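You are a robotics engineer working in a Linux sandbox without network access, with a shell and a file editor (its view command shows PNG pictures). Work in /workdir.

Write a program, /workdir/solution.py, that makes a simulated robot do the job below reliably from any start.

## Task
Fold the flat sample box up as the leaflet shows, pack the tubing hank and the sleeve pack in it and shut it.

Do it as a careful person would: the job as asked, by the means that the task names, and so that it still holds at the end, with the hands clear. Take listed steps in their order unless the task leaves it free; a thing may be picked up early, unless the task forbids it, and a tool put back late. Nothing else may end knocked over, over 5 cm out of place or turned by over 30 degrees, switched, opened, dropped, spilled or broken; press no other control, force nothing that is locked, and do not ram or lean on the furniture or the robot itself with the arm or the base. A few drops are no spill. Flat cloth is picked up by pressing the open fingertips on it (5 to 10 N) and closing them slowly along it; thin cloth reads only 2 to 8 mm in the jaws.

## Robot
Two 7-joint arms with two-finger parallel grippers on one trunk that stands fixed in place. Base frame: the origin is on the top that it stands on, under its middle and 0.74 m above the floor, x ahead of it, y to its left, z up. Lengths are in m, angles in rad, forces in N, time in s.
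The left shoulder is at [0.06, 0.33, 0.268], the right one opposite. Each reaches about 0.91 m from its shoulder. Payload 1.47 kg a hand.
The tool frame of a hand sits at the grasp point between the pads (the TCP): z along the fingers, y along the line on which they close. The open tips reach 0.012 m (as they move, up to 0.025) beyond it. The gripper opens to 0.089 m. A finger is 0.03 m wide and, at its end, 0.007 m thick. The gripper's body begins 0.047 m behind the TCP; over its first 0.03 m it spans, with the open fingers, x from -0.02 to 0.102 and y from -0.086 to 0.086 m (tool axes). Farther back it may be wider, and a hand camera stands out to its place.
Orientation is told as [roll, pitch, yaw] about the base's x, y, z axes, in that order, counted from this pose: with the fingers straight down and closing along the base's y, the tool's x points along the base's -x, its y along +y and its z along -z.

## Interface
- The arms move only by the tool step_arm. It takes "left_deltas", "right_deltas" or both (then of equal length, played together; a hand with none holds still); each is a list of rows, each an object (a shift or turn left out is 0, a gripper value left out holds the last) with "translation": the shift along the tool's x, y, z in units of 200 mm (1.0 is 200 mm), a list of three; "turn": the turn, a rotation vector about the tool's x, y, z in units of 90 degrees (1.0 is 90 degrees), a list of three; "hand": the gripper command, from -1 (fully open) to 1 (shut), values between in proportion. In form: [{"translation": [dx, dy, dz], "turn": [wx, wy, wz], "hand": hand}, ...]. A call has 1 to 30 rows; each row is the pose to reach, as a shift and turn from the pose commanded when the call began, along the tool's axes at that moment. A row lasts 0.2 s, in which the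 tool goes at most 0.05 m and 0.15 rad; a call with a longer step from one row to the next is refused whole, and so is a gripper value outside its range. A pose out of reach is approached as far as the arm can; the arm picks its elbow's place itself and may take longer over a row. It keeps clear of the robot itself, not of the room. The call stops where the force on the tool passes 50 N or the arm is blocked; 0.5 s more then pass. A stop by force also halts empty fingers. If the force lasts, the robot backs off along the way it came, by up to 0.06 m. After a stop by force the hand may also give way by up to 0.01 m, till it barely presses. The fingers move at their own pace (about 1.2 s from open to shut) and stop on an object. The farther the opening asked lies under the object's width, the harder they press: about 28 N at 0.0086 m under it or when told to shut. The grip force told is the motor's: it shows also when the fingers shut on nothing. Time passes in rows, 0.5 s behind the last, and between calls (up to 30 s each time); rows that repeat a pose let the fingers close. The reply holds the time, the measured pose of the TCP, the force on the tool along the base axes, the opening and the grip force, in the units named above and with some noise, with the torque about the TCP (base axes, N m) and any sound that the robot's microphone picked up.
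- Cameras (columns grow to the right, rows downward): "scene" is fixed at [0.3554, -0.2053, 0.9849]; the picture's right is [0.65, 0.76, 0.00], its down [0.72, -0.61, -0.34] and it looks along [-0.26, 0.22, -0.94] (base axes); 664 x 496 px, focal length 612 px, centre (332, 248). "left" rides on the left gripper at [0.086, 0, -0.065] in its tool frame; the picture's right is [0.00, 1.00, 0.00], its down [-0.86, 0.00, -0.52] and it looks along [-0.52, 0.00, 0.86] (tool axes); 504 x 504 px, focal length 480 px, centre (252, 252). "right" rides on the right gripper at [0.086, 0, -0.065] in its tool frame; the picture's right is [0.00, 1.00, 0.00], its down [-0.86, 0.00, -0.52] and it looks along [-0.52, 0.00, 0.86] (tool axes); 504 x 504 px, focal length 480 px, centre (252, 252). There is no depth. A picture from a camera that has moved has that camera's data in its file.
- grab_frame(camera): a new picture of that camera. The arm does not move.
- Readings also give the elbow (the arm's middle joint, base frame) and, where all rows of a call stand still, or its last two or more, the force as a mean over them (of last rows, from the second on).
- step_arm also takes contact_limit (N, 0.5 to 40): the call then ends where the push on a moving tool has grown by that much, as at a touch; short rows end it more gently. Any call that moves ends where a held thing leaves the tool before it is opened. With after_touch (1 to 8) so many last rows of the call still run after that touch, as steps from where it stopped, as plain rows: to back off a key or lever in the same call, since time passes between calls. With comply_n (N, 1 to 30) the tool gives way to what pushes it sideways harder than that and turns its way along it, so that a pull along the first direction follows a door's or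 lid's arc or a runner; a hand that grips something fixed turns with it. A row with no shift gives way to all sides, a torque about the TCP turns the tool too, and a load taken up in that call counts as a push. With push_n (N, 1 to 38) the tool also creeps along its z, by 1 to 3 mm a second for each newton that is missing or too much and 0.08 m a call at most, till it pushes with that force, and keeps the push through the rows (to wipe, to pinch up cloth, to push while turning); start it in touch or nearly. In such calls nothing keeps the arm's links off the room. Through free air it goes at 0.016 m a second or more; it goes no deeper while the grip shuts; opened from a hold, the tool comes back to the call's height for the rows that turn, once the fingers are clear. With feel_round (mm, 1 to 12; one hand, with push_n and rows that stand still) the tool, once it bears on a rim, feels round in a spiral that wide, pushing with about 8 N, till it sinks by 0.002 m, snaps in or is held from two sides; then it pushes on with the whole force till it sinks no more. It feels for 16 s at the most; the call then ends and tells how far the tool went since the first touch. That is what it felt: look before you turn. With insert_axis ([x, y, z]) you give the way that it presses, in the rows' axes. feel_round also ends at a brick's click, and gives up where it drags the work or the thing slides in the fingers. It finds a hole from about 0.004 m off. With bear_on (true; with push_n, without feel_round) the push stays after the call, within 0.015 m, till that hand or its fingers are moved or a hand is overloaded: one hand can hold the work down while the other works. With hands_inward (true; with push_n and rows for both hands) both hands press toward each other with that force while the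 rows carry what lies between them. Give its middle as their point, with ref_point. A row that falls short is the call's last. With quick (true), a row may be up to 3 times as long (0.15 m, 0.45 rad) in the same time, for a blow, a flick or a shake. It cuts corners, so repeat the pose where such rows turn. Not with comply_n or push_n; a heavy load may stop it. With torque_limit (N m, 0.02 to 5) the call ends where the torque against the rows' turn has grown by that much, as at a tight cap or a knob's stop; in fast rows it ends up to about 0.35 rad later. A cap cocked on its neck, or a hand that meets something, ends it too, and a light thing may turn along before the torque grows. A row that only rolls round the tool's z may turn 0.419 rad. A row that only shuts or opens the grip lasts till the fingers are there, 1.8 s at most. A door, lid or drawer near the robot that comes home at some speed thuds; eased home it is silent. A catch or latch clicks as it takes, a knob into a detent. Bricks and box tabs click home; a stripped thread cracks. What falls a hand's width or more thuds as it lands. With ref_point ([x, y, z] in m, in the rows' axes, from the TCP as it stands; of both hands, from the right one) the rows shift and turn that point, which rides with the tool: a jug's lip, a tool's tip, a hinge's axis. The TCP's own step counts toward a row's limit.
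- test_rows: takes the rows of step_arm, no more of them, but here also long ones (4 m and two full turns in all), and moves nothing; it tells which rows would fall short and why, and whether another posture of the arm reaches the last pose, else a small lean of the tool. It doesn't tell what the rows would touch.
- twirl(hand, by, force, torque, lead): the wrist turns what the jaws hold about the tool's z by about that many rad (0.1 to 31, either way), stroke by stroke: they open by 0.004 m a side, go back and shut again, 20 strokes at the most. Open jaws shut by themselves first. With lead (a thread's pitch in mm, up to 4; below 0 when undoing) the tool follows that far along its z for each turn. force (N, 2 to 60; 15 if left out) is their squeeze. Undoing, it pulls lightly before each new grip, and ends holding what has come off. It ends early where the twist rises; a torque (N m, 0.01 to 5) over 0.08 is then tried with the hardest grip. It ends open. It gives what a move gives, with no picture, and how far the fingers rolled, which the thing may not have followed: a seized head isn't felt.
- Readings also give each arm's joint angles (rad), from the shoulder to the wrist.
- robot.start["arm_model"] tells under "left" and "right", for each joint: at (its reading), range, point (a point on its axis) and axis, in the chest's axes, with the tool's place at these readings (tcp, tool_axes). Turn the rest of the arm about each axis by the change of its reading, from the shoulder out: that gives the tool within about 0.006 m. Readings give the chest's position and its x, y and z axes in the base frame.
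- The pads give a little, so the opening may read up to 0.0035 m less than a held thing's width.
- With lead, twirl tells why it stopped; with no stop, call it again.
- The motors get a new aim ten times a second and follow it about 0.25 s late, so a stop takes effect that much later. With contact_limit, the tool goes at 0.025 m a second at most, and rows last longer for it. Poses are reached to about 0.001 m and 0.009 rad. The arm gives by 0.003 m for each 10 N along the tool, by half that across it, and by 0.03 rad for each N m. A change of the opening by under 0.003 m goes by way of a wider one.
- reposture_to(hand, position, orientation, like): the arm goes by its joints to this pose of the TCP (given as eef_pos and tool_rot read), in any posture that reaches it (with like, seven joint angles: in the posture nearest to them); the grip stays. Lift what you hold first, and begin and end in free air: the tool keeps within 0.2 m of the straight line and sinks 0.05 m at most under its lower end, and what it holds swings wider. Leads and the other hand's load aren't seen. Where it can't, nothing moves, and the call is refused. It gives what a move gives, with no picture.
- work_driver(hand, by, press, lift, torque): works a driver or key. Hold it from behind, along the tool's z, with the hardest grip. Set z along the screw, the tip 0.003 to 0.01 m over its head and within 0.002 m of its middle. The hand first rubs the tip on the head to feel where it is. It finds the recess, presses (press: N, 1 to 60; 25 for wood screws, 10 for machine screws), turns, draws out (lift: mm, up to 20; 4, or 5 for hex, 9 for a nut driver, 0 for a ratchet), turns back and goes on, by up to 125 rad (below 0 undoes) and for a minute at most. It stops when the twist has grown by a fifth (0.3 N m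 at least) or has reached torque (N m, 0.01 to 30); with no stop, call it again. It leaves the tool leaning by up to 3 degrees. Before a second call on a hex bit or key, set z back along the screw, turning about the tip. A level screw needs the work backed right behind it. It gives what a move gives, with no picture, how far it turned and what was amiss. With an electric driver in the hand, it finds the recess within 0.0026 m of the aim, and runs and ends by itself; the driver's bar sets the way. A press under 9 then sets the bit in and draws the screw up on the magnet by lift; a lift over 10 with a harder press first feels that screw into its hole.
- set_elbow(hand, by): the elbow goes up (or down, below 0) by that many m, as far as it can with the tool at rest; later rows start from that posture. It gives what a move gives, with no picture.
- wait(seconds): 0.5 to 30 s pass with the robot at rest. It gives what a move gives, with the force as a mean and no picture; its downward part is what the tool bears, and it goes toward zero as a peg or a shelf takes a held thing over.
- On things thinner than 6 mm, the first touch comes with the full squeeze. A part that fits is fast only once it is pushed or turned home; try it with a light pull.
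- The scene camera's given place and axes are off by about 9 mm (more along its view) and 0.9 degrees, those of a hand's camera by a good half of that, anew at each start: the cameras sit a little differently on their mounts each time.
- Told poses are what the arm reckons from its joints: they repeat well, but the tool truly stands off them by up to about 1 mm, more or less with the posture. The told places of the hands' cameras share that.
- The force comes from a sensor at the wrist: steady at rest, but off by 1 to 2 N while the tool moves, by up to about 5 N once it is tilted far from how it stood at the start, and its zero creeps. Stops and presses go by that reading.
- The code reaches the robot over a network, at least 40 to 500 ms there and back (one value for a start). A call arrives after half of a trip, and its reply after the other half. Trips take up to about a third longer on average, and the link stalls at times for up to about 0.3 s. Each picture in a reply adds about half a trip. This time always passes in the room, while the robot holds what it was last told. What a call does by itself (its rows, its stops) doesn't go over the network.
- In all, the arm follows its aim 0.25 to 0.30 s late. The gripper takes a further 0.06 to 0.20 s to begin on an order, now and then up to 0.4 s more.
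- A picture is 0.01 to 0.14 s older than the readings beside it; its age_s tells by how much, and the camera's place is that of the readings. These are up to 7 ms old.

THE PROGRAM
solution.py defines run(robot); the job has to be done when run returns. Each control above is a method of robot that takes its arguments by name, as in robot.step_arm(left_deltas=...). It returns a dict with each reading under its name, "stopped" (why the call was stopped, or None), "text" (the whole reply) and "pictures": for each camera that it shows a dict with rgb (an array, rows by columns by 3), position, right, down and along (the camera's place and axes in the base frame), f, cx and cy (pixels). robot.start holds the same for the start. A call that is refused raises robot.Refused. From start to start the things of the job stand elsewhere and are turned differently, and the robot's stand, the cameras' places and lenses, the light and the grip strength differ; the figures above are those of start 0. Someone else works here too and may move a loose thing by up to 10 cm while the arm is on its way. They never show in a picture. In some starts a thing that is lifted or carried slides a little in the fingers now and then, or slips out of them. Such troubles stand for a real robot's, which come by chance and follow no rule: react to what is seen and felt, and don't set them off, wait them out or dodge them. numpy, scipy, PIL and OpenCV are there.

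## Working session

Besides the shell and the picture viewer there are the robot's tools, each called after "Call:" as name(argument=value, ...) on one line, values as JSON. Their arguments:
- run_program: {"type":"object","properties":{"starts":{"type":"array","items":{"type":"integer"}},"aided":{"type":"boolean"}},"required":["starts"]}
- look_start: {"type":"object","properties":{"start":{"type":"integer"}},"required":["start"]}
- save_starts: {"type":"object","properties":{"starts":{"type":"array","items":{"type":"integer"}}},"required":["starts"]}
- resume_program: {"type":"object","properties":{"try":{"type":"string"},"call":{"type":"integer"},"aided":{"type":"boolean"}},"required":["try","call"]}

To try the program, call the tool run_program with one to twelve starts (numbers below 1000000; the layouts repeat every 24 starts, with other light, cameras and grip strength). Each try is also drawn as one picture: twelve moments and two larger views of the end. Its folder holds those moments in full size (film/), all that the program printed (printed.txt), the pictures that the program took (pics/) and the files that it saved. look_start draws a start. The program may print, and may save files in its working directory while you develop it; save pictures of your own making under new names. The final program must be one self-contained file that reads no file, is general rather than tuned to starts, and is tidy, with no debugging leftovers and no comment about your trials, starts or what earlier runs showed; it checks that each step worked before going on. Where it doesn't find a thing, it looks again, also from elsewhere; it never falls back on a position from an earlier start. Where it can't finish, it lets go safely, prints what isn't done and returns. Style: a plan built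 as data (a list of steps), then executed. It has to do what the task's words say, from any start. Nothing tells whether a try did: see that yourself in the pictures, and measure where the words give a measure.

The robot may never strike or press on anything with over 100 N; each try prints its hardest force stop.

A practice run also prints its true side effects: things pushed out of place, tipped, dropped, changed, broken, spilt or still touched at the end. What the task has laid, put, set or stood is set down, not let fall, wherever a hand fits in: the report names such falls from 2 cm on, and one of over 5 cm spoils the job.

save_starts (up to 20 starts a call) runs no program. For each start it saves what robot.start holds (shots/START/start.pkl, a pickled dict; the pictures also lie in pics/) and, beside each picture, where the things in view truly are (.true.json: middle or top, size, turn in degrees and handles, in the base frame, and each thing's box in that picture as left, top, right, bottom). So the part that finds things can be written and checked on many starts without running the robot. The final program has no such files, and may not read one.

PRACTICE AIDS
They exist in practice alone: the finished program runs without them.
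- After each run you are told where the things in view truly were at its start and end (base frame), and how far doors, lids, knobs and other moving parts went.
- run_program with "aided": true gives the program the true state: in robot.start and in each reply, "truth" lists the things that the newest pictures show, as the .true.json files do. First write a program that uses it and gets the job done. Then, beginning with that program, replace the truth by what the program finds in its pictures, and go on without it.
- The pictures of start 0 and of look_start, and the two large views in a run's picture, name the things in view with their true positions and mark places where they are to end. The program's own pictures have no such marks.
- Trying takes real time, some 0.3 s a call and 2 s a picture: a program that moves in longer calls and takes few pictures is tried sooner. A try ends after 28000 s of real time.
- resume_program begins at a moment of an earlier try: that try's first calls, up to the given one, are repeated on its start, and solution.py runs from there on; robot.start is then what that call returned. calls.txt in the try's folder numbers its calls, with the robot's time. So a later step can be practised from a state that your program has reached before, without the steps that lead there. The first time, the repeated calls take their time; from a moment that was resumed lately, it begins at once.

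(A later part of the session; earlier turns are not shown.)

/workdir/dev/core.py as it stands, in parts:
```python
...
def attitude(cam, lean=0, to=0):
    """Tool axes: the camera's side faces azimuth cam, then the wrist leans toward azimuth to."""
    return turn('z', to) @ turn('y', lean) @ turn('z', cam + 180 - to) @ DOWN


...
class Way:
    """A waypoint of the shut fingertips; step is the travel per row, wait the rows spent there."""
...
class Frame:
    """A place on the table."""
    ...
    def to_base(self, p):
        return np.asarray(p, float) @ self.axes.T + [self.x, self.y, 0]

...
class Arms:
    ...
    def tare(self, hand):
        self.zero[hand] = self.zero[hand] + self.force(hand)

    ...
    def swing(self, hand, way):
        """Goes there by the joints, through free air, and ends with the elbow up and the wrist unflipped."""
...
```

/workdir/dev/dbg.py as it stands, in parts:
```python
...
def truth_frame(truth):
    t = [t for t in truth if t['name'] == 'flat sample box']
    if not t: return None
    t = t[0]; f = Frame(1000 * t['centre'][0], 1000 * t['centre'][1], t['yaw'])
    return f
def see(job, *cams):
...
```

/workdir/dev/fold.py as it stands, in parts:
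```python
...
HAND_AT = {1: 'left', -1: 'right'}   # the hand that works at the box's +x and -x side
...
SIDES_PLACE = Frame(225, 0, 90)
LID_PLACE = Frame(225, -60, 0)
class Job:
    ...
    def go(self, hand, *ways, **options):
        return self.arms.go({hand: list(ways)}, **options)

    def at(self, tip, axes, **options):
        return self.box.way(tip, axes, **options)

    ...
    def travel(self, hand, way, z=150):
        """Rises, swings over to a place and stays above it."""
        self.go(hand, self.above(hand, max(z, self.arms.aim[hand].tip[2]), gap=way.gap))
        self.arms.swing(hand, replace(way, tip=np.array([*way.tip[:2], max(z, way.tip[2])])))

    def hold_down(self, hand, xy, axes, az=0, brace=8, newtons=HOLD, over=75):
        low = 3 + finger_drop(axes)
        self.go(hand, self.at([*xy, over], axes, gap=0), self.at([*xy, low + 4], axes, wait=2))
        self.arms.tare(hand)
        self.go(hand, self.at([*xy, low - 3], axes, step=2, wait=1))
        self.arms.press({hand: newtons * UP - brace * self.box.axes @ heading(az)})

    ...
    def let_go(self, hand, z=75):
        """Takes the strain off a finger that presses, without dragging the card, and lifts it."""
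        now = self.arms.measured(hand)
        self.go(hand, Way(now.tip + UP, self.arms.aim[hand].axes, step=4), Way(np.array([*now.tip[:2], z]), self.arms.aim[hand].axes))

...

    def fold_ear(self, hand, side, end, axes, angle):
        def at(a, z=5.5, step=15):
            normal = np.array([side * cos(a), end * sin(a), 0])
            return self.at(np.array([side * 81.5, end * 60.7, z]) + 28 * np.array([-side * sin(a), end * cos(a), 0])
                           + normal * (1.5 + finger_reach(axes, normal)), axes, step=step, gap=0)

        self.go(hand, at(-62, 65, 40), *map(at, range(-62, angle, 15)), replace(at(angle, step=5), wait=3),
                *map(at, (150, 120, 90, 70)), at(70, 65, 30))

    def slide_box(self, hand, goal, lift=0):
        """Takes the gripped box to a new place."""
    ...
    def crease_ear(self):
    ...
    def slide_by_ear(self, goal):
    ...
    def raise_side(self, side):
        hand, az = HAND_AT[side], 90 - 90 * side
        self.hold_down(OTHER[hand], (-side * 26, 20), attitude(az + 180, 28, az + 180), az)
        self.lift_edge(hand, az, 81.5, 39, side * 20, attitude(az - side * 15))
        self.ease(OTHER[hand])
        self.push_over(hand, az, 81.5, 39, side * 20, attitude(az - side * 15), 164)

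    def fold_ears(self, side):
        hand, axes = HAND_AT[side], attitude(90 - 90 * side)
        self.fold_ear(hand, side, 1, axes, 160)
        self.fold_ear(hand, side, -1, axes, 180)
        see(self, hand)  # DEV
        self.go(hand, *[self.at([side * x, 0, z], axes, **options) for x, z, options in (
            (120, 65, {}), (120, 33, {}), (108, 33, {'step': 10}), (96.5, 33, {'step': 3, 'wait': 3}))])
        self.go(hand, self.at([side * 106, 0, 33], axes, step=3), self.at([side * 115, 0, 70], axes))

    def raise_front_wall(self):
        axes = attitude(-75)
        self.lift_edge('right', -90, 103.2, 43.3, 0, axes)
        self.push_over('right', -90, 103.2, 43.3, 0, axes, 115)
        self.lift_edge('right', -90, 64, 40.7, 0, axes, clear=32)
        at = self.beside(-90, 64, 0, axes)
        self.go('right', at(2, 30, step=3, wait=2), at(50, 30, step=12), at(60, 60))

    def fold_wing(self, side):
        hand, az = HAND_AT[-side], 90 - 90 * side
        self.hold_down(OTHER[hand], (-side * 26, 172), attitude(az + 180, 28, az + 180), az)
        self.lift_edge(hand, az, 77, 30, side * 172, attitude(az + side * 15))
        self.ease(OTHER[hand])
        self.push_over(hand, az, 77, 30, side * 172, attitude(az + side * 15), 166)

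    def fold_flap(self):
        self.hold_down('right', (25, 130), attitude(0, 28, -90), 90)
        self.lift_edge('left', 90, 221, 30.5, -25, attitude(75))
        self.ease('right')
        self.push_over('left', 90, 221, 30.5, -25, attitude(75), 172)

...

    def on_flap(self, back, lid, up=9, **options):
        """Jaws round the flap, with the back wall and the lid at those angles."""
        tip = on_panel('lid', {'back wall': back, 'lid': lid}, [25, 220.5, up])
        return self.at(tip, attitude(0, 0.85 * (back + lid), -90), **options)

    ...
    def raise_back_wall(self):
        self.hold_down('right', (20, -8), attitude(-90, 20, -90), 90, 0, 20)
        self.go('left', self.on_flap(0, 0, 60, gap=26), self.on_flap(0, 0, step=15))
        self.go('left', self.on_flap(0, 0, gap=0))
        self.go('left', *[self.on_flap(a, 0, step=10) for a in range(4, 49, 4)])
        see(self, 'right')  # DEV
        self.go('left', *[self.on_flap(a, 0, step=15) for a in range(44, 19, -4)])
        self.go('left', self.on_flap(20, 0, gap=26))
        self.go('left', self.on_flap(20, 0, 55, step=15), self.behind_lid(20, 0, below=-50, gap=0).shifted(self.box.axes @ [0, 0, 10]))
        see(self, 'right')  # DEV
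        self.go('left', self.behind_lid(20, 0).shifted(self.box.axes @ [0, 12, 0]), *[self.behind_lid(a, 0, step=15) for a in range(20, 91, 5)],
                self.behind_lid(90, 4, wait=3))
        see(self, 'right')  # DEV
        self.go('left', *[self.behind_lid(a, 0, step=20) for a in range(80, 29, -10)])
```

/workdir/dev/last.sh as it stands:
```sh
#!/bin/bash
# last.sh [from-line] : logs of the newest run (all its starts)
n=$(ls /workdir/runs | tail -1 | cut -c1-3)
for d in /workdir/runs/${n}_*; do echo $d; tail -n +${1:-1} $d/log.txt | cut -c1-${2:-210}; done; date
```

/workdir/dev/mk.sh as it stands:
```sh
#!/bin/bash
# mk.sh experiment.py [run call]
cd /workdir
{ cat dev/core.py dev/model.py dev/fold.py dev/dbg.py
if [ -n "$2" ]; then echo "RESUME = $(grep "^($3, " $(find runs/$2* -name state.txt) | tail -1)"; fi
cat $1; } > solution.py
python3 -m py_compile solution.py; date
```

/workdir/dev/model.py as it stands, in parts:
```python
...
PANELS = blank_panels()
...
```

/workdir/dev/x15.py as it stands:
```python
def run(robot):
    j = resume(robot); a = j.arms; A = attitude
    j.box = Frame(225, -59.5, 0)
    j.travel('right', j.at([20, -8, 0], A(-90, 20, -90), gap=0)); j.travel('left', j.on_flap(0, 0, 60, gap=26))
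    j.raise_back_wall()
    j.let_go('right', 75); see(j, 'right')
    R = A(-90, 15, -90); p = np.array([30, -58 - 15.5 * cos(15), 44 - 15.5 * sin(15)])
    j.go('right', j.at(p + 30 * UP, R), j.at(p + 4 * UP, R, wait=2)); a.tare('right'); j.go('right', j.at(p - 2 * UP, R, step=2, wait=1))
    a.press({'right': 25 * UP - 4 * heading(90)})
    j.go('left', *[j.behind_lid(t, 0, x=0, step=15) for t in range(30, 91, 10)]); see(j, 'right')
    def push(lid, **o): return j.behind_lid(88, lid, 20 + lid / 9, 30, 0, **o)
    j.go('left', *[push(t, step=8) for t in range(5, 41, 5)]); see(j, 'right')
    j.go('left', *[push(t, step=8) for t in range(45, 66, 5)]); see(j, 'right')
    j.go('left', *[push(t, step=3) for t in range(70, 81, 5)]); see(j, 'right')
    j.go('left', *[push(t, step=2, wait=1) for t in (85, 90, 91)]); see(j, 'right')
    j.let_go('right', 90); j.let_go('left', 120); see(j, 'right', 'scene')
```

Call:
resume_program(try="runs/061_start3", call=202, aided=true)

```text
start 3: the program crashed; ended at 491 s after 26 calls; force stops 0; side effects: flat box roll is still touched; flat box flap is still touched; picture: runs/064_start3/film.png
truly, at the start (base frame, m): flat sample box middle [0.197, -0.048, 0.002], turned 94.0 degrees; tubing hank middle [0.203, -0.279, 0.009], turned -18.0 degrees; flat sample box inside top [0.195, -0.048, 0.003], turned 94.0 degrees; sleeve pack middle [0.032, 0.187, 0.013], turned 43.0 degrees; flat sample box right front ear middle [0.276, 0.058, 0.002], turned to -0.0 degrees (shut 90.0, open 0.0); flat sample box inner wall middle [0.326, -0.04, 0.002], turned to 0.0 degrees (shut 90.0, open 0.0); flat sample box wall top middle [0.304, -0.041, 0.002], turned to -0.0 degrees (shut 90.0, open 0.0);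 flat sample box front wall middle [0.281, -0.043, 0.002], turned to -0.0 degrees (shut 90.0, open 0.0); flat sample box right side middle [0.191, 0.053, 0.002], turned to 0.0 degrees (shut 90.0, open 0.0); flat sample box left front ear middle [0.288, -0.144, 0.002], turned to -0.0 degrees (shut 90.0, open 0.0); flat sample box right back ear middle [0.108, 0.047, 0.002], turned to 0.0 degrees (shut 90.0, open 0.0); flat sample box left side middle [0.203, -0.149, 0.002], turned to 0.0 degrees (shut 90.0, open 0.0); flat sample box back wall middle [0.113, -0.053, 0.002], turned to -0.0 degrees (shut 90.0, open 0.0); flat sample box left back ear middle [0.121, -0.154, 0.002], turned to 0.0 degrees (shut 90.0, open 0.0)
truly, at the end (base frame, m): flat sample box middle [0.223, -0.072, 0.002], turned -1.0 degrees; flat sample box inside top [0.223, -0.071, 0.003], turned -1.0 degrees; sleeve pack middle [0.032, 0.187, 0.013], turned 43.0 degrees; flat sample box lid flap middle [0.225, 0.128, 0.061], turned to 110.2 degrees (shut 90.0, open 0.0); flat sample box wall top middle [0.222, -0.132, 0.041], turned to 86.4 degrees (shut 90.0, open 0.0); flat sample box front wall middle [0.222, -0.136, 0.021], turned to 90.7 degrees (shut 90.0, open 0.0); flat sample box inner wall middle [0.222, -0.129, 0.022], turned to 92.5 degrees (shut 90.0, open 0.0); flat sample box lid middle [0.225, 0.085, 0.026], turned to 24.3 degrees (shut 90.0, open 0.0); flat sample box right side middle [0.305, -0.073, 0.021], turned to 88.8 degrees (shut 90.0, open 0.0); flat sample box right lid wing middle [0.302, 0.08, 0.04], turned to 87.3 degrees (shut 90.0, open 0.0); flat sample box left lid wing middle [0.148, 0.082, 0.04], turned to 89.8 degrees (shut 90.0, open 0.0); flat sample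 box right back ear middle [0.284, -0.008, 0.021], turned to 78.5 degrees (shut 90.0, open 0.0); flat sample box left side middle [0.141, -0.071, 0.021], turned to 88.8 degrees (shut 90.0, open 0.0); flat sample box back wall middle [0.224, 0.012, 0.002], turned to -0.0 degrees (shut 90.0, open 0.0); flat sample box left back ear middle [0.164, -0.006, 0.021], turned to 78.8 degrees (shut 90.0, open 0.0); yellow probe sleeve middle [0.252, 0.449, 0.007], turned -90.0 degrees
truly, parts that move: flat sample box right front ear turns from 90 (shut) to 0 (open) degrees: -0 at the start, -0 to -0 on the way, -0 at the end; flat sample box inner wall turns from 90 (shut) to 0 (open) degrees: 0 at the start, 0 to 92.5 on the way, 92.5 at the end; flat sample box wall top turns from 90 (shut) to 0 (open) degrees: -0 at the start, -0 to 86.4 on the way, 86.4 at the end; flat sample box front wall turns from 90 (shut) to 0 (open) degrees: -0 at the start, -0 to 90.7 on the way, 90.7 at the end; flat sample box right side turns from 90 (shut) to 0 (open) degrees: 0 at the start, 0 to 88.8 on the way, 88.8 at the end; flat sample box left front ear turns from 90 (shut) to 0 (open) degrees: -0 at the start, -0 to -0 on the way, -0 at the end; flat sample box right back ear turns from 90 (shut) to 0 (open) degrees: 0 at the start, 0 to 80.1 on the way, 78.5 at the end; flat sample box left side turns from 90 (shut) to 0 (open) degrees: 0 at the start, 0 to 88.8 on the way, 88.8 at the end
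Traceback (most recent call last):
  File "solution.py", line 523, in run
    j.go('left', *[j.behind_lid(t, 0, x=0, step=15) for t in range(30, 91, 10)]); see(j, 'right')
    ~~~~^^^^^^^^^^^^^^^^^^^^^^^^^^^^^^^^^^^^^^^^^^^^^^^^^^^^^^^^^^^^^^^^^^^^^^^^
  File "solution.py", line 293, in go
    return self.arms.go({hand: list(ways)}, **options)
           ~~~~~~~~~~~~^^^^^^^^^^^^^^^^^^^^^^^^^^^^^^^
  File "solution.py", line 169, in go
    raise Failed('a move fell short: ' + stopped)
<run_path>.Failed: a move fell short: out of reach
```

```bash
cd /workdir && sh dev/last.sh 7 170
```

```text
/workdir/runs/064_start3
#209 452s | r [21.3 -7.2 7.7] e[4.2 4.4 7.4] F[-0.5 -2.5 23.6] g0.0
#210 453s | r [21.2 -7.2 7.9] e[4. 4.9 6.7] F[0.4 0.6 17.8] g0.0
#211 455s | l [24.3 220.4 8.6] e[-0.7 -0.1 -0.4] F[-0.1 -0.1 0. ] g26.0
#212 457s | l [24.2 221.5 8.1] e[-0.8 1. -0.9] F[0.5 1. -0.4] g3.2
#213 462s | l [25.1 162.8 121.9] e[0.1 -0.4 -0.9] F[-0.6 -1.8 -3.6] g3.2
#214 SEE BW=29 FLAP=76 FW=89 IW=92 LBE=80 LID=26 LW=90 RBE=80 RS=88 RW=87 WT=86 box=([0.0, 0.0, 2.0], 0, 0)
#215 465s | l [24.6 209. 62.2] e[-0.4 0.5 0.1] F[0.9 1.9 0.5] g2.7
#216 466s | l [24.5 208.5 62.3] e[-0.5 -0. 0.2] F[0.1 -0.3 -0.1] g26.0
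#217 470s | l [40. 244.6 105.1] e[-0. -0.1 -0.7] F[0.1 0. -0.4] g0.0
#218 SEE BW=9 FLAP=84 FW=89 IW=92 LBE=79 LID=9 LW=90 RBE=79 RS=88 RW=87 WT=86 box=([0.0, 0.0, 2.0], 0, 0)
#219 476s | l [39.4 73.6 128.7] e[-0.6 0.1 -0.4] F[-0.3 0.5 0.8] g0.0
#220 SEE BW=24 FLAP=84 FW=89 IW=92 LBE=79 LID=82 LW=90 RBE=79 RS=88 RW=87 WT=86 box=([0.0, 0.0, 2.0], 0, 0)
#221 480s | l [39. 208.2 50.3] e[-1. 0.6 -0.1] F[0.3 0.5 0.8] g0.0
#222 482s | r [21.7 -7.9 75.3] e[0.9 1.2 0.3] F[-0.1 -0.2 0.5] g0.0
#223 SEE BW=4 FLAP=102 FW=89 IW=92 LBE=79 LID=22 LS=88 LW=90 RBE=78 RS=88 RW=87 WT=86 box=([-2.0, -12.0, 11.0], -1, 7)
#224 484s | r [31. -72. 44.4] e[1. 1. 0.4] F[-0. -0.3 0.1] g0.0
#225 485s | r [31.7 -71.3 43.1] e[1.7 1.7 5.1] F[-4.7 -1.4 13.8] g0.0
#226 487s | r [31.8 -70.8 42.9] e[6.6 3.8 10.5] F[-0.2 -1.3 22.1] g0.0
#227 489s | r [31.9 -70.2 43. ] e[7.1 4.1 11.5] F[-1. -4.2 26.2] g0.0
#228 491s | l [6.3 207.7 51.1] e[6.3 127.7 -78.1] F[1.7 2. 1.1] g0.0 left hand out of reach, approached as far as the arm can: row 3 (row 3: the arm would meet the robot'
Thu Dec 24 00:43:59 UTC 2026
```

```bash
cd /workdir
python3 - <<'E'
s=open('dev/fold.py').read()
s=s.replace("self.fold_ear(hand, side, 1, axes, 160)","self.fold_ear(hand, side, 1, axes, 180)")
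s=s.replace("def fold_ear(self, hand, side, end, axes, angle):","def fold_ear(self, hand, side, end, axes, angle, start=-62):").replace("at(-62, 65, 40), *map(at, range(-62, angle, 15))","at(start, 65, 40), *map(at, range(start, angle, 15))")
s=s.replace("attitude(0, 0.85 * (back + lid), -90)","attitude(0, back + lid, -90)").replace("range(4, 49, 4)","range(4, 45, 4)").replace("range(44, 19, -4)","range(40, 19, -4)")
open('dev/fold.py','w').write(s)
s=open('dev/x15.py').read()
s=s.replace("    j.travel('right', j.at([20, -8","""    j.go('right', j.at([150, 100, 100], A(0)))
    j.hold_down('left', (-20, 10), A(180, 20, 180), 0, 0, 20); j.fold_ear('right', 1, 1, A(0), 180, 58); j.let_go('left', 80)
    j.go('right', j.at([100, 30, 90], A(0, 20, 0))); j.go('left', j.at([-70, 90, 90], A(180)))
    j.hold_down('right', (20, 10), A(0, 20, 0), 0, 0, 20); j.fold_ear('left', -1, 1, A(180), 180, 58); j.let_go('right', 80); see(j, 'left')
    j.go('left', j.at([-70, 170, 120], A(180)))
    j.travel('right', j.at([20, -8""")
s=s.replace("    j.let_go('right', 75); see(j, 'right')\n","    j.let_go('right', 75); see(j, 'right', 'scene')\n    return\n")
open('dev/x15.py','w').write(s)
E
sh dev/mk.sh dev/x15.py 061 202
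```

```text
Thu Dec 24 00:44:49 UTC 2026
```

Call:
resume_program(try="runs/061_start3", call=202, aided=true)

```text
start 3: the program crashed; ended at 468 s after 12 calls; force stops 0; side effects: flat box is still touched; flat box left back ear is still touched; picture: runs/065_start3/film.png
truly, at the start (base frame, m): flat sample box middle [0.197, -0.048, 0.002], turned 94.0 degrees; tubing hank middle [0.203, -0.279, 0.009], turned -18.0 degrees; flat sample box inside top [0.195, -0.048, 0.003], turned 94.0 degrees; sleeve pack middle [0.032, 0.187, 0.013], turned 43.0 degrees; flat sample box right front ear middle [0.276, 0.058, 0.002], turned to -0.0 degrees (shut 90.0, open 0.0); flat sample box inner wall middle [0.326, -0.04, 0.002], turned to 0.0 degrees (shut 90.0, open 0.0); flat sample box wall top middle [0.304, -0.041, 0.002], turned to -0.0 degrees (shut 90.0, open 0.0); flat sample box front wall middle [0.281, -0.043, 0.002], turned to -0.0 degrees (shut 90.0, open 0.0); flat sample box right side middle [0.191, 0.053, 0.002], turned to 0.0 degrees (shut 90.0, open 0.0); flat sample box left front ear middle [0.288, -0.144, 0.002], turned to -0.0 degrees (shut 90.0, open 0.0); flat sample box right back ear middle [0.108, 0.047, 0.002], turned to 0.0 degrees (shut 90.0, open 0.0); flat sample box left side middle [0.203, -0.149, 0.002], turned to 0.0 degrees (shut 90.0, open 0.0); flat sample box back wall middle [0.113, -0.053, 0.002], turned to -0.0 degrees (shut 90.0, open 0.0); flat sample box left back ear middle [0.121, -0.154, 0.002], turned to 0.0 degrees (shut 90.0, open 0.0)
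truly, at the end (base frame, m): flat sample box middle [0.225, -0.059, 0.002], turned 0.0 degrees; tubing hank middle [0.203, -0.279, 0.009], turned -18.0 degrees; flat sample box inside top [0.225, -0.058, 0.003], turned 0.0 degrees; sleeve pack middle [0.032, 0.187, 0.013], turned 43.0 degrees; flat sample box left back ear middle [0.148, -0.021, 0.021], turned to 167.7 degrees (shut 90.0, open 0.0); flat sample box left side middle [0.143, -0.06, 0.021], turned to 88.7 degrees (shut 90.0, open 0.0); flat sample box right side middle [0.307, -0.059, 0.021], turned to 88.7 degrees (shut 90.0, open 0.0); flat sample box right back ear middle [0.285, 0.001, 0.021], turned to 89.7 degrees (shut 90.0, open 0.0); flat sample box inner wall middle [0.225, -0.117, 0.022], turned to 92.5 degrees (shut 90.0, open 0.0); flat sample box wall top middle [0.225, -0.121, 0.041], turned to 86.4 degrees (shut 90.0, open 0.0); flat sample box back wall middle [0.225, 0.024, 0.002], turned to 0.1 degrees (shut 90.0, open 0.0); flat sample box left lid wing middle [0.148, 0.105, 0.016], turned to 89.8 degrees (shut 90.0, open 0.0); flat sample box lid middle [0.225, 0.103, 0.002], turned to 0.1 degrees (shut 90.0, open 0.0); flat sample box right lid wing middle [0.303, 0.105, 0.016], turned to 87.3 degrees (shut 90.0, open 0.0); flat sample box lid flap middle [0.225, 0.161, 0.017], turned to 92.7 degrees (shut 90.0, open 0.0); leaflet middle [-0.202, -0.062, 0.133], turned 96.0 degrees
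truly, parts that move: flat sample box right front ear turns from 90 (shut) to 0 (open) degrees: -0 at the start, -0 to -0 on the way, -0 at the end; flat sample box inner wall turns from 90 (shut) to 0 (open) degrees: 0 at the start, 0 to 92.5 on the way, 92.5 at the end; flat sample box wall top turns from 90 (shut) to 0 (open) degrees: -0 at the start, -0 to 86.4 on the way, 86.4 at the end; flat sample box front wall turns from 90 (shut) to 0 (open) degrees: -0 at the start, -0 to 89.2 on the way, 89.2 at the end; flat sample box right side turns from 90 (shut) to 0 (open) degrees: 0 at the start, 0 to 88.7 on the way, 88.7 at the end; flat sample box left front ear turns from 90 (shut) to 0 (open) degrees: -0 at the start, -0 to -0 on the way, -0 at the end; flat sample box right back ear turns from 90 (shut) to 0 (open) degrees: 0 at the start, 0 to 89.7 on the way, 89.7 at the end; flat sample box left side turns from 90 (shut) to 0 (open) degrees: 0 at the start, 0 to 88.7 on the way, 88.7 at the end
Traceback (most recent call last):
  File "solution.py", line 520, in run
    j.hold_down('right', (20, 10), A(0, 20, 0), 0, 0, 20); j.fold_ear('left', -1, 1, A(180), 180, 58); j.let_go('right', 80); see(j, 'left')
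                                                           ~~~~~~~~~~^^^^^^^^^^^^^^^^^^^^^^^^^^^^^^^^
  File "solution.py", line 367, in fold_ear
    self.go(hand, at(start, 65, 40), *map(at, range(start, angle, 15)), replace(at(angle, step=5), wait=3),
    ~~~~~~~^^^^^^^^^^^^^^^^^^^^^^^^^^^^^^^^^^^^^^^^^^^^^^^^^^^^^^^^^^^^^^^^^^^^^^^^^^^^^^^^^^^^^^^^^^^^^^^^
  File "solution.py", line 293, in go
    return self.arms.go({hand: list(ways)}, **options)
           ~~~~~~~~~~~~^^^^^^^^^^^^^^^^^^^^^^^^^^^^^^^
  File "solution.py", line 169, in go
    raise Failed('a move fell short: ' + stopped)
<run_path>.Failed: a move fell short: out of reach
```

```bash
cd /workdir && sh dev/last.sh 4 170
```

```text
/workdir/runs/065_start3
#206 446s | l [-21. 9.2 7.2] e[-1.4 -6.3 8.6] F[-0.9 -0.6 18.2] g0.0
#207 452s | r [60.5 85.5 64.6] e[-0.1 0.2 -0.4] F[-0.3 -0.3 -0.2] g0.0
#208 455s | l [-20.9 8.5 80. ] e[-0.4 -0.5 -0. ] F[0. -0.1 0. ] g0.0 q[175 22 -95 146 4 33 -103]
#209 457s | r [100.6 30.8 88.9] e[0.6 0.8 -1.1] F[-0.3 0.3 -0.5] g0.0
#210 459s | l [-70.4 89.5 90.3] e[-0.4 -0.5 0.3] F[-0.3 -0.8 0.6] g0.0 q[175 70 -108 151 65 81 -157]
#211 461s | r [19.8 10.5 11.7] e[-0.2 0.5 -0.6] F[0.4 0.2 -1.1] g0.0
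#212 463s | r [19.8 10.7 7.9] e[-0.2 0.7 2.6] F[-2.8 -3.1 10.6] g0.0
#213 464s | r [19.8 10.7 7.5] e[3.4 3.6 5.8] F[-2.3 -0.7 20.6] g0.0
#214 468s | l [-58.7 37.6 5.7] e[1.9 -47.7 -59.3] F[0.1 0.1 0.8] g0.0 q[162 67 -87 143 78 70 -158] left hand out of reach, approached as far as the arm can: row 13 (row 1
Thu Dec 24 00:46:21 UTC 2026
```

```bash
cd /workdir && cat dev/x8.py dev/x12.py dev/x13.py; tail -1 runs/065_start3/log.txt | cut -c150-400
```

```text
def run(robot):
    j = Job(robot); j.box = truth_frame(robot.start['truth']); a = j.arms; A = attitude
    ext = j.box.to_base([(*p, 0) for v in PANELS.values() for p in v[3]])[:, 0].max(); SIDES_PLACE = Frame(float(np.clip(ext - 50, 240, 285)), 0, 90)
    like = np.radians([45, -20, 0, 130, 0, 60, -45])
    a.swing('left', Way(np.array([310., 130, 130]), A(0)), like); a.swing('right', Way(np.array([310., -190, 130]), A(0)), like)
    j.crease_ear(); see(j, 'left')
    j.slide_by_ear(SIDES_PLACE); j.box = see(j, 'left')
    j.go('left', j.at([140, -40, 80], A(-40), gap=0))
    for s in (1, -1):
        j.raise_side(s); see(j, HAND_AT[s])
        j.fold_ears(s); j.box = see(j, HAND_AT[s])
        if s > 0:
            j.let_go('right', 60); a.go({'left': [j.at([90, -40, 80], A(-40))], 'right': [j.at([-140, 0, 80], A(195))]})
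    S = j.straddle
    j.let_go('left', 25); see(j, 'right'); j.hold_down('left', (15, 30), A(40, 30, 45), -90, over=25)
    j.go('right', j.at([-100, -150, 90], A(-90)))
    j.raise_front_wall(); j.box = see(j, 'right')
    j.go('right', S(-135, 25, 55), S(-110, 23, 55, step=10), S(-67, 25, 55, step=4, wait=2)); see(j, 'right')
    j.go('right', S(-66.5, 23, 42, step=2), S(-66, 19, 33, step=2, wait=2)); see(j, 'right')
    j.go('right', S(-65.5, 14, 15, 25, step=2, wait=2)); see(j, 'right')
    j.go('right', S(-66, 17, 0, 25, step=2), S(-69, 17, 0, 25, step=2, wait=2)); see(j, 'right')
    for g in (14, 7, 0):
        j.go('right', j.at([-10, -60.5, 17], A(0), gap=g, step=3, wait=4)); see(j, 'right')
    j.go('right', j.at([-10, -60.5, 17], A(0), gap=40, step=3, wait=4)); see(j, 'right')
def run(robot):
    j = resume(robot); a = j.arms; A = attitude; S = j.straddle
    at = j.beside(-90, 64, 0, A(-75))
    j.go('right', at(2, 30, step=3, wait=2)); see(j, 'right')
    j.go('right', at(50, 30, step=12), at(60, 60)); j.box = see(j, 'right')
    j.go('right', S(-150, 45, 55), S(-135, 25, 55), S(-110, 23, 55, step=10), S(-67, 25, 55, step=4, wait=2)); see(j, 'right')
    j.go('right', S(-66.5, 23, 42, step=2), S(-66, 19, 33, step=2, wait=2)); see(j, 'right')
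    j.go('right', S(-65.5, 14, 15, 25, step=2, wait=2)); see(j, 'right')
    j.go('right', S(-66, 17, 0, 25, step=2), S(-69, 17, 0, 25, step=2, wait=2)); see(j, 'right')
    for g in (14, 7, 0):
        j.go('right', j.at([-10, -60.5, 17], A(0), gap=g, step=3, wait=4)); see(j, 'right')
    j.go('right', j.at([-10, -60.5, 17], A(0), gap=40, step=3, wait=4)); see(j, 'right')
def run(robot):
    j = resume(robot); a = j.arms; A = attitude; S = j.straddle
    j.go('right', j.at([-10, -63.5, 60], A(0)), j.at([-10, -59, 60], A(0), gap=0, wait=3), j.at([-10, -59, 47, ], A(0), step=4, wait=2)); a.tare('right'); see(j, 'right')
    for z in (42, 40, 38, 36):
        j.go('right', j.at([-10, -59, z], A(0), step=1, wait=2)); see(j, 'right')
    log(a.reply['text'])
    j.go('right', j.at([-10, -59, 100], A(0), step=10, wait=2)); see(j, 'right')
    j.let_go('left', 100); j.go('left', j.at([200, 0, 150], A(0))); see(j, 'right', 'scene')
rm can: row 13 (row 13: the arm would meet the robot's body; short by 0.007 m and 0.0 rad)
```

```bash
cd /workdir && python3 - <<'E'
s=open('dev/fold.py').read()
s=s.replace("    def on_flap(self",'''    def roll_in(self):
        """Takes the front wall between the open jaws, stands it up and pinches the inner wall down."""
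        at = self.straddle
        self.go('right', at(-150, 45, 55), at(-135, 25, 55), at(-110, 23, 55, step=10), at(-67, 25, 55, step=4, wait=2))
        self.go('right', at(-66.5, 23, 42, step=2), at(-66, 19, 33, step=2, wait=2))
        self.go('right', at(-65.5, 14, 15, 25, step=2, wait=2))
        self.go('right', at(-66, 17, 0, 25, step=2), at(-69, 17, 0, 25, step=2, wait=2), at(-69, 5.5, 0, 25, step=2))
        see(self, 'right')  # DEV
        for gap in (14, 7, 0, 40):
            self.go('right', self.at([-10, -59.5, 5.5], attitude(0), gap=gap, step=3, wait=4))
        self.go('right', self.at([-10, -62, 60], attitude(0), step=12))

    def press_tabs(self):
        axes = attitude(0)
        self.go('right', self.at([-10, -59, 60], axes, gap=0, wait=3), self.at([-10, -59, 47], axes, step=4, wait=2))
        self.arms.tare('right')
        self.go('right', self.at([-10, -59, 36], axes, step=1, wait=2))
        self.go('right', self.at([-10, -59, 70], axes, step=10))

    def slide_by_wall(self, *goals):
        def grip(z, **options):
            return self.at([-10, -60.5, z], attitude(0), **options)

        self.go('right', grip(70, gap=26), grip(14, step=10))
        self.go('right', grip(14, gap=0))
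        for goal in goals:
            self.slide_box('right', goal)
        self.go('right', grip(14, gap=26))
        self.go('right', grip(80, step=15))

    def on_flap(self''')
open('dev/fold.py','w').write(s)
E
cat > dev/x16.py <<'E'
def run(robot):
    j = Job(robot); j.box = truth_frame(robot.start['truth']); a = j.arms; A = attitude
    ext = j.box.to_base([(*p, 0) for v in PANELS.values() for p in v[3]])[:, 0].max(); SIDES_PLACE = Frame(float(np.clip(ext - 50, 240, 285)), 0, 90)
    a.swing('left', Way(np.array([310., 130, 130]), A(0))); a.swing('right', Way(np.array([310., -190, 130]), A(0)))
    j.crease_ear(); see(j, 'left')
    j.slide_by_ear(SIDES_PLACE); j.box = see(j, 'left')
    j.go('left', j.at([140, -40, 80], A(-40), gap=0))
    for s in (1, -1):
        j.raise_side(s); see(j, HAND_AT[s])
        j.fold_ears(s); j.box = see(j, HAND_AT[s])
        if s > 0:
            j.let_go('right', 60); a.go({'left': [j.at([90, -40, 80], A(-40))], 'right': [j.at([-140, 0, 80], A(195))]})
    j.let_go('left', 25); j.hold_down('left', (15, 30), A(40, 30, 45), -90, over=25)
    j.go('right', j.at([-100, -150, 90], A(-90)))
    j.raise_front_wall(); j.box = see(j, 'right')
    j.roll_in(); j.box = see(j, 'right')
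    j.press_tabs(); j.let_go('left', 100); j.travel('left', Way(np.array([300., 280, 160]), A(30))); j.box = see(j, 'right')
    j.slide_by_wall(Frame(285, -35, 55), LID_PLACE); j.box = see(j, 'right')
    j.travel('left', j.at([-125, 172, 0], A(165), gap=0)); j.travel('right', j.at([40, 150, 0], A(0, 28, 0), gap=0))
    j.fold_wing(-1); see(j, 'left')
    j.let_go('right', 60); j.go('right', j.at([25, 110, 75], A(0, 28, -90))); j.travel('left', j.at([25, 275, 80], A(75)))
    j.fold_flap(); see(j, 'left')
    j.let_go('right', 75); j.travel('right', j.at([130, 172, 80], A(15))); j.travel('left', j.at([-40, 180, 80], A(180, 28, 180)))
    j.fold_wing(1); j.box = see(j, 'right')
    j.let_go('left', 75)
    j.travel('right', j.at([20, -8, 0], A(-90, 20, -90), gap=0)); j.travel('left', j.on_flap(0, 0, 60, gap=26))
    j.raise_back_wall()
    j.let_go('right', 75); see(j, 'right', 'scene')
E
sh dev/mk.sh dev/x16.py
```

```text
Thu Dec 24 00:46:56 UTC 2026
```

Call:
run_program(starts=[3,9,15], aided=true)

```text
start 3: the program ran to its end; ended at 451 s after 186 calls; force stops 0; side effects: flat box flap is still touched; picture: runs/066_start3/film.png
truly, at the start (base frame, m): flat sample box middle [0.197, -0.048, 0.002], turned 94.0 degrees; tubing hank middle [0.203, -0.279, 0.009], turned -18.0 degrees; flat sample box inside top [0.195, -0.048, 0.003], turned 94.0 degrees; sleeve pack middle [0.032, 0.187, 0.013], turned 43.0 degrees; flat sample box right front ear middle [0.276, 0.058, 0.002], turned to -0.0 degrees (shut 90.0, open 0.0); flat sample box inner wall middle [0.326, -0.04, 0.002], turned to 0.0 degrees (shut 90.0, open 0.0); flat sample box wall top middle [0.304, -0.041, 0.002], turned to -0.0 degrees (shut 90.0, open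 0.0); flat sample box front wall middle [0.281, -0.043, 0.002], turned to -0.0 degrees (shut 90.0, open 0.0); flat sample box right side middle [0.191, 0.053, 0.002], turned to 0.0 degrees (shut 90.0, open 0.0); flat sample box left front ear middle [0.288, -0.144, 0.002], turned to -0.0 degrees (shut 90.0, open 0.0); flat sample box right back ear middle [0.108, 0.047, 0.002], turned to 0.0 degrees (shut 90.0, open 0.0); flat sample box left side middle [0.203, -0.149, 0.002], turned to 0.0 degrees (shut 90.0, open 0.0); flat sample box back wall middle [0.113, -0.053, 0.002], turned to -0.0 degrees (shut 90.0, open 0.0); flat sample box left back ear middle [0.121, -0.154, 0.002], turned to 0.0 degrees (shut 90.0, open 0.0)
truly, at the end (base frame, m): flat sample box middle [0.226, -0.06, 0.002], turned 0.0 degrees; tubing hank middle [0.203, -0.279, 0.009], turned -18.0 degrees; flat sample box inside top [0.226, -0.059, 0.004], turned 0.0 degrees; sleeve pack middle [0.032, 0.187, 0.013], turned 43.0 degrees; flat sample box lid flap middle [0.225, 0.158, 0.03], turned to 92.6 degrees (shut 90.0, open 0.0); flat sample box wall top middle [0.226, -0.121, 0.042], turned to 81.9 degrees (shut 90.0, open 0.0); flat sample box right lid wing middle [0.303, 0.103, 0.025], turned to 87.4 degrees (shut 90.0, open 0.0); flat sample box inner wall middle [0.226, -0.117, 0.023], turned to 97.0 degrees (shut 90.0, open 0.0); flat sample box front wall middle [0.226, -0.124, 0.022], turned to 89.3 degrees (shut 90.0, open 0.0); flat sample box lid middle [0.225, 0.102, 0.01], turned to -2.2 degrees (shut 90.0, open 0.0); flat sample box right side middle [0.308, -0.06, 0.022], turned to 88.4 degrees (shut 90.0, open 0.0); flat sample box right back ear middle [0.286, 0.001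, 0.022], turned to 89.3 degrees (shut 90.0, open 0.0); flat sample box left side middle [0.144, -0.061, 0.022], turned to 88.4 degrees (shut 90.0, open 0.0); flat sample box left back ear middle [0.166, 0.001, 0.022], turned to 89.3 degrees (shut 90.0, open 0.0); flat sample box left lid wing middle [0.148, 0.102, 0.025], turned to 89.8 degrees (shut 90.0, open 0.0); flat sample box back wall middle [0.226, 0.023, 0.004], turned to 7.0 degrees (shut 90.0, open 0.0)
truly, parts that move: flat sample box right front ear turns from 90 (shut) to 0 (open) degrees: -0 at the start, -68.6 to 144 on the way, 89.5 at the end; flat sample box inner wall turns from 90 (shut) to 0 (open) degrees: 0 at the start, -1.2 to 106.5 on the way, 97 at the end; flat sample box wall top turns from 90 (shut) to 0 (open) degrees: -0 at the start, -1.8 to 98.3 on the way, 81.9 at the end; flat sample box front wall turns from 90 (shut) to 0 (open) degrees: -0 at the start, -0.3 to 90.9 on the way, 89.3 at the end; flat sample box right side turns from 90 (shut) to 0 (open) degrees: 0 at the start, -0.3 to 157.6 on the way, 88.4 at the end; flat sample box left front ear turns from 90 (shut) to 0 (open) degrees: -0 at the start, -68.2 to 143.1 on the way, 89.5 at the end; flat sample box right back ear turns from 90 (shut) to 0 (open) degrees: 0 at the start, -68.5 to 115.2 on the way, 89.3 at the end; flat sample box left side turns from 90 (shut) to 0 (open) degrees: 0 at the start, 0 to 157.6 on the way, 88.4 at the end

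start 9: the program ran to its end; ended at 417 s after 193 calls; force stops 0; side effects: flat box flap is still touched; picture: runs/066_start9/film.png
truly, at the start (base frame, m): flat sample box middle [0.197, -0.016, 0.002], turned 103.0 degrees; tubing hank middle [0.152, -0.256, 0.009], turned 91.0 degrees; flat sample box inside top [0.195, -0.016, 0.003], turned 103.0 degrees; sleeve pack middle [0.151, 0.253, 0.013], turned -135.0 degrees; flat sample box left front ear middle [0.303, -0.094, 0.002], turned to -0.0 degrees (shut 90.0, open 0.0); flat sample box right front ear middle [0.256, 0.102, 0.002], turned to -0.0 degrees (shut 90.0, open 0.0); flat sample box inner wall middle [0.323, 0.015, 0.002], turned to 0.0 degrees (shut 90.0, open 0.0); flat sample box wall top middle [0.301, 0.009, 0.002], turned to -0.0 degrees (shut 90.0, open 0.0); flat sample box front wall middle [0.278, 0.004, 0.002], turned to -0.0 degrees (shut 90.0, open 0.0); flat sample box left side middle [0.221, -0.114, 0.002], turned to 0.0 degrees (shut 90.0, open 0.0); flat sample box right side middle [0.173, 0.083, 0.002], turned to 0.0 degrees (shut 90.0, open 0.0); flat sample box left back ear middle [0.14, -0.133, 0.002], turned to 0.0 degrees (shut 90.0, open 0.0); yellow probe sleeve middle [0.252, 0.449, 0.007], turned -90.0 degrees; flat sample box back wall middle [0.116, -0.035, 0.002], turned to -0.0 degrees (shut 90.0, open 0.0); flat sample box right back ear middle [0.093, 0.063, 0.002], turned to 0.0 degrees (shut 90.0, open 0.0)
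truly, at the end (base frame, m): flat sample box middle [0.228, -0.021, 0.002], turned 1.0 degrees; tubing hank middle [0.152, -0.256, 0.009], turned 91.0 degrees; flat sample box inside top [0.228, -0.019, 0.003], turned 1.0 degrees; sleeve pack middle [0.172, 0.278, 0.013], turned -107.0 degrees; flat sample box lid flap middle [0.226, 0.198, 0.031], turned to 91.7 degrees (shut 90.0, open 0.0); flat sample box right lid wing middle [0.305, 0.143, 0.025], turned to 83.9 degrees (shut 90.0, open 0.0); flat sample box lid middle [0.227, 0.141, 0.011], turned to -1.8 degrees (shut 90.0, open 0.0); flat sample box inner wall middle [0.229, -0.116, 0.046], turned to 18.7 degrees (shut 90.0, open 0.0); flat sample box right front ear middle [0.288, -0.085, 0.023], turned to 80.0 degrees (shut 90.0, open 0.0); flat sample box right side middle [0.311, -0.02, 0.021], turned to 85.5 degrees (shut 90.0, open 0.0); flat sample box front wall middle [0.229, -0.103, 0.011], turned to 28.2 degrees (shut 90.0, open 0.0); flat sample box right back ear middle [0.288, 0.041, 0.023], turned to 89.1 degrees (shut 90.0, open 0.0); flat sample box left side middle [0.145, -0.022, 0.021], turned to 85.5 degrees (shut 90.0, open 0.0); flat sample box left back ear middle [0.167, 0.039, 0.023], turned to 89.3 degrees (shut 90.0, open 0.0); flat sample box back wall middle [0.227, 0.063, 0.004], turned to 6.6 degrees (shut 90.0, open 0.0); flat sample box left lid wing middle [0.149, 0.141, 0.025], turned to 88.6 degrees (shut 90.0, open 0.0)
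truly, parts that move: flat sample box left front ear turns from 90 (shut) to 0 (open) degrees: -0 at the start, -69.6 to 142.8 on the way, 80.4 at the end; flat sample box right front ear turns from 90 (shut) to 0 (open) degrees: -0 at the start, -68.1 to 144.5 on the way, 80 at the end; flat sample box inner wall turns from 90 (shut) to 0 (open) degrees: 0 at the start, -1.2 to 75.9 on the way, 18.7 at the end; flat sample box wall top turns from 90 (shut) to 0 (open) degrees: -0 at the start, -1.7 to 98.7 on the way, 56.4 at the end; flat sample box front wall turns from 90 (shut) to 0 (open) degrees: -0 at the start, -0.1 to 91 on the way, 28.2 at the end; flat sample box left side turns from 90 (shut) to 0 (open) degrees: 0 at the start, 0 to 158 on the way, 85.5 at the end; flat sample box right side turns from 90 (shut) to 0 (open) degrees: 0 at the start, -0.8 to 157.5 on the way, 85.5 at the end; flat sample box left back ear turns from 90 (shut) to 0 (open) degrees: 0 at the start, -69.5 to 116.4 on the way, 89.3 at the end

start 15: the program crashed; ended at 75 s after 32 calls; force stops 1, the hardest at 50 N; side effects: flat box is still touched; flat box right side is still touched; picture: runs/066_start15/film.png
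truly, at the start (base frame, m): flat sample box middle [0.168, -0.083, 0.002], turned 84.0 degrees; tubing hank middle [0.203, -0.314, 0.009], turned -82.0 degrees; flat sample box inside top [0.167, -0.082, 0.003], turned 84.0 degrees; sleeve pack middle [0.09, 0.188, 0.013], turned -140.0 degrees; flat sample box inner wall middle [0.297, -0.095, 0.002], turned to 0.0 degrees (shut 90.0, open 0.0); flat sample box wall top middle [0.275, -0.093, 0.002], turned to -0.0 degrees (shut 90.0, open 0.0); flat sample box right front ear middle [0.263, 0.01, 0.002], turned to -0.0 degrees (shut 90.0, open 0.0); flat sample box front wall middle [0.252, -0.091, 0.002], turned to -0.0 degrees (shut 90.0, open 0.0); flat sample box left front ear middle [0.243, -0.191, 0.002], turned to -0.0 degrees (shut 90.0, open 0.0); flat sample box right side middle [0.178, 0.018, 0.002], turned to 0.0 degrees (shut 90.0, open 0.0); flat sample box left side middle [0.159, -0.183, 0.002], turned to 0.0 degrees (shut 90.0, open 0.0); flat sample box right back ear middle [0.095, 0.026, 0.002], turned to 0.0 degrees (shut 90.0, open 0.0); flat sample box back wall middle [0.085, -0.075, 0.002], turned to -0.0 degrees (shut 90.0, open 0.0); flat sample box left back ear middle [0.076, -0.175, 0.002], turned to 0.0 degrees (shut 90.0, open 0.0)
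truly, at the end (base frame, m): flat sample box middle [0.261, -0.021, 0.002], turned 90.0 degrees; tubing hank middle [0.203, -0.314, 0.009], turned -82.0 degrees; flat sample box inside top [0.259, -0.021, 0.003], turned 90.0 degrees; sleeve pack middle [0.09, 0.188, 0.013], turned -140.0 degrees; flat sample box right side middle [0.261, 0.062, 0.021], turned to 87.4 degrees (shut 90.0, open 0.0); flat sample box right back ear middle [0.178, 0.062, 0.021], turned to -0.2 degrees (shut 90.0, open 0.0); flat sample box back wall middle [0.177, -0.02, 0.002], turned to 0.0 degrees (shut 90.0, open 0.0); flat sample box left side middle [0.261, -0.122, 0.002], turned to 0.2 degrees (shut 90.0, open 0.0); flat sample box left back ear middle [0.178, -0.121, 0.002], turned to 1.3 degrees (shut 90.0, open 0.0); flat sample box front wall middle [0.345, -0.021, 0.002], turned to -0.0 degrees (shut 90.0, open 0.0); flat sample box right front ear middle [0.346, 0.056, 0.021], turned to 11.9 degrees (shut 90.0, open 0.0); flat sample box wall top middle [0.368, -0.021, 0.002], turned to -0.0 degrees (shut 90.0, open 0.0); flat sample box left front ear middle [0.346, -0.122, 0.002], turned to 0.2 degrees (shut 90.0, open 0.0); flat sample box lid middle [0.099, -0.02, 0.002], turned to -0.0 degrees (shut 90.0, open 0.0); flat sample box right lid wing middle [0.096, 0.071, 0.002], turned to 0.0 degrees (shut 90.0, open 0.0); flat sample box inner wall middle [0.39, -0.021, 0.002], turned to -0.0 degrees (shut 90.0, open 0.0)
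truly, parts that move: flat sample box inner wall turns from 90 (shut) to 0 (open) degrees: 0 at the start, 0 to 0 on the way, -0 at the end; flat sample box wall top turns from 90 (shut) to 0 (open) degrees: -0 at the start, -0 to -0 on the way, -0 at the end; flat sample box right front ear turns from 90 (shut) to 0 (open) degrees: -0 at the start, -0 to 51.7 on the way, 11.9 at the end; flat sample box front wall turns from 90 (shut) to 0 (open) degrees: -0 at the start, -0 to 0.2 on the way, -0 at the end; flat sample box left front ear turns from 90 (shut) to 0 (open) degrees: -0 at the start, -0 to 0.2 on the way, 0.2 at the end; flat sample box right side turns from 90 (shut) to 0 (open) degrees: 0 at the start, -0.5 to 87.4 on the way, 87.4 at the end; flat sample box left side turns from 90 (shut) to 0 (open) degrees: 0 at the start, 0 to 0.2 on the way, 0.2 at the end; flat sample box right back ear turns from 90 (shut) to 0 (open) degrees: 0 at the start, -0.2 to 0.5 on the way, -0.2 at the end
Traceback (most recent call last):
  File "solution.py", line 551, in run
    j.raise_side(s); see(j, HAND_AT[s])
    ~~~~~~~~~~~~^^^
  File "solution.py", line 405, in raise_side
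    self.push_over(hand, az, 81.5, 39, side * 20, attitude(az - side * 15), 164)
    ~~~~~~~~~~~~~~^^^^^^^^^^^^^^^^^^^^^^^^^^^^^^^^^^^^^^^^^^^^^^^^^^^^^^^^^^^^^^
  File "solution.py", line 356, in push_over
    self.go(hand, *ways[:-1], replace(ways[-1], wait=4))
    ~~~~~~~^^^^^^^^^^^^^^^^^^^^^^^^^^^^^^^^^^^^^^^^^^^^^
  File "solution.py", line 293, in go
    return self.arms.go({hand: list(ways)}, **options)
           ~~~~~~~~~~~~^^^^^^^^^^^^^^^^^^^^^^^^^^^^^^^
  File "solution.py", line 169, in go
    raise Failed('a move fell short: ' + stopped)
<run_path>.Failed: a move fell short: stopped in row 26 (right hand): the force on the tool passed its limit at 50 N (the readings are from after the stop); the commanded pose is now the measured one
```

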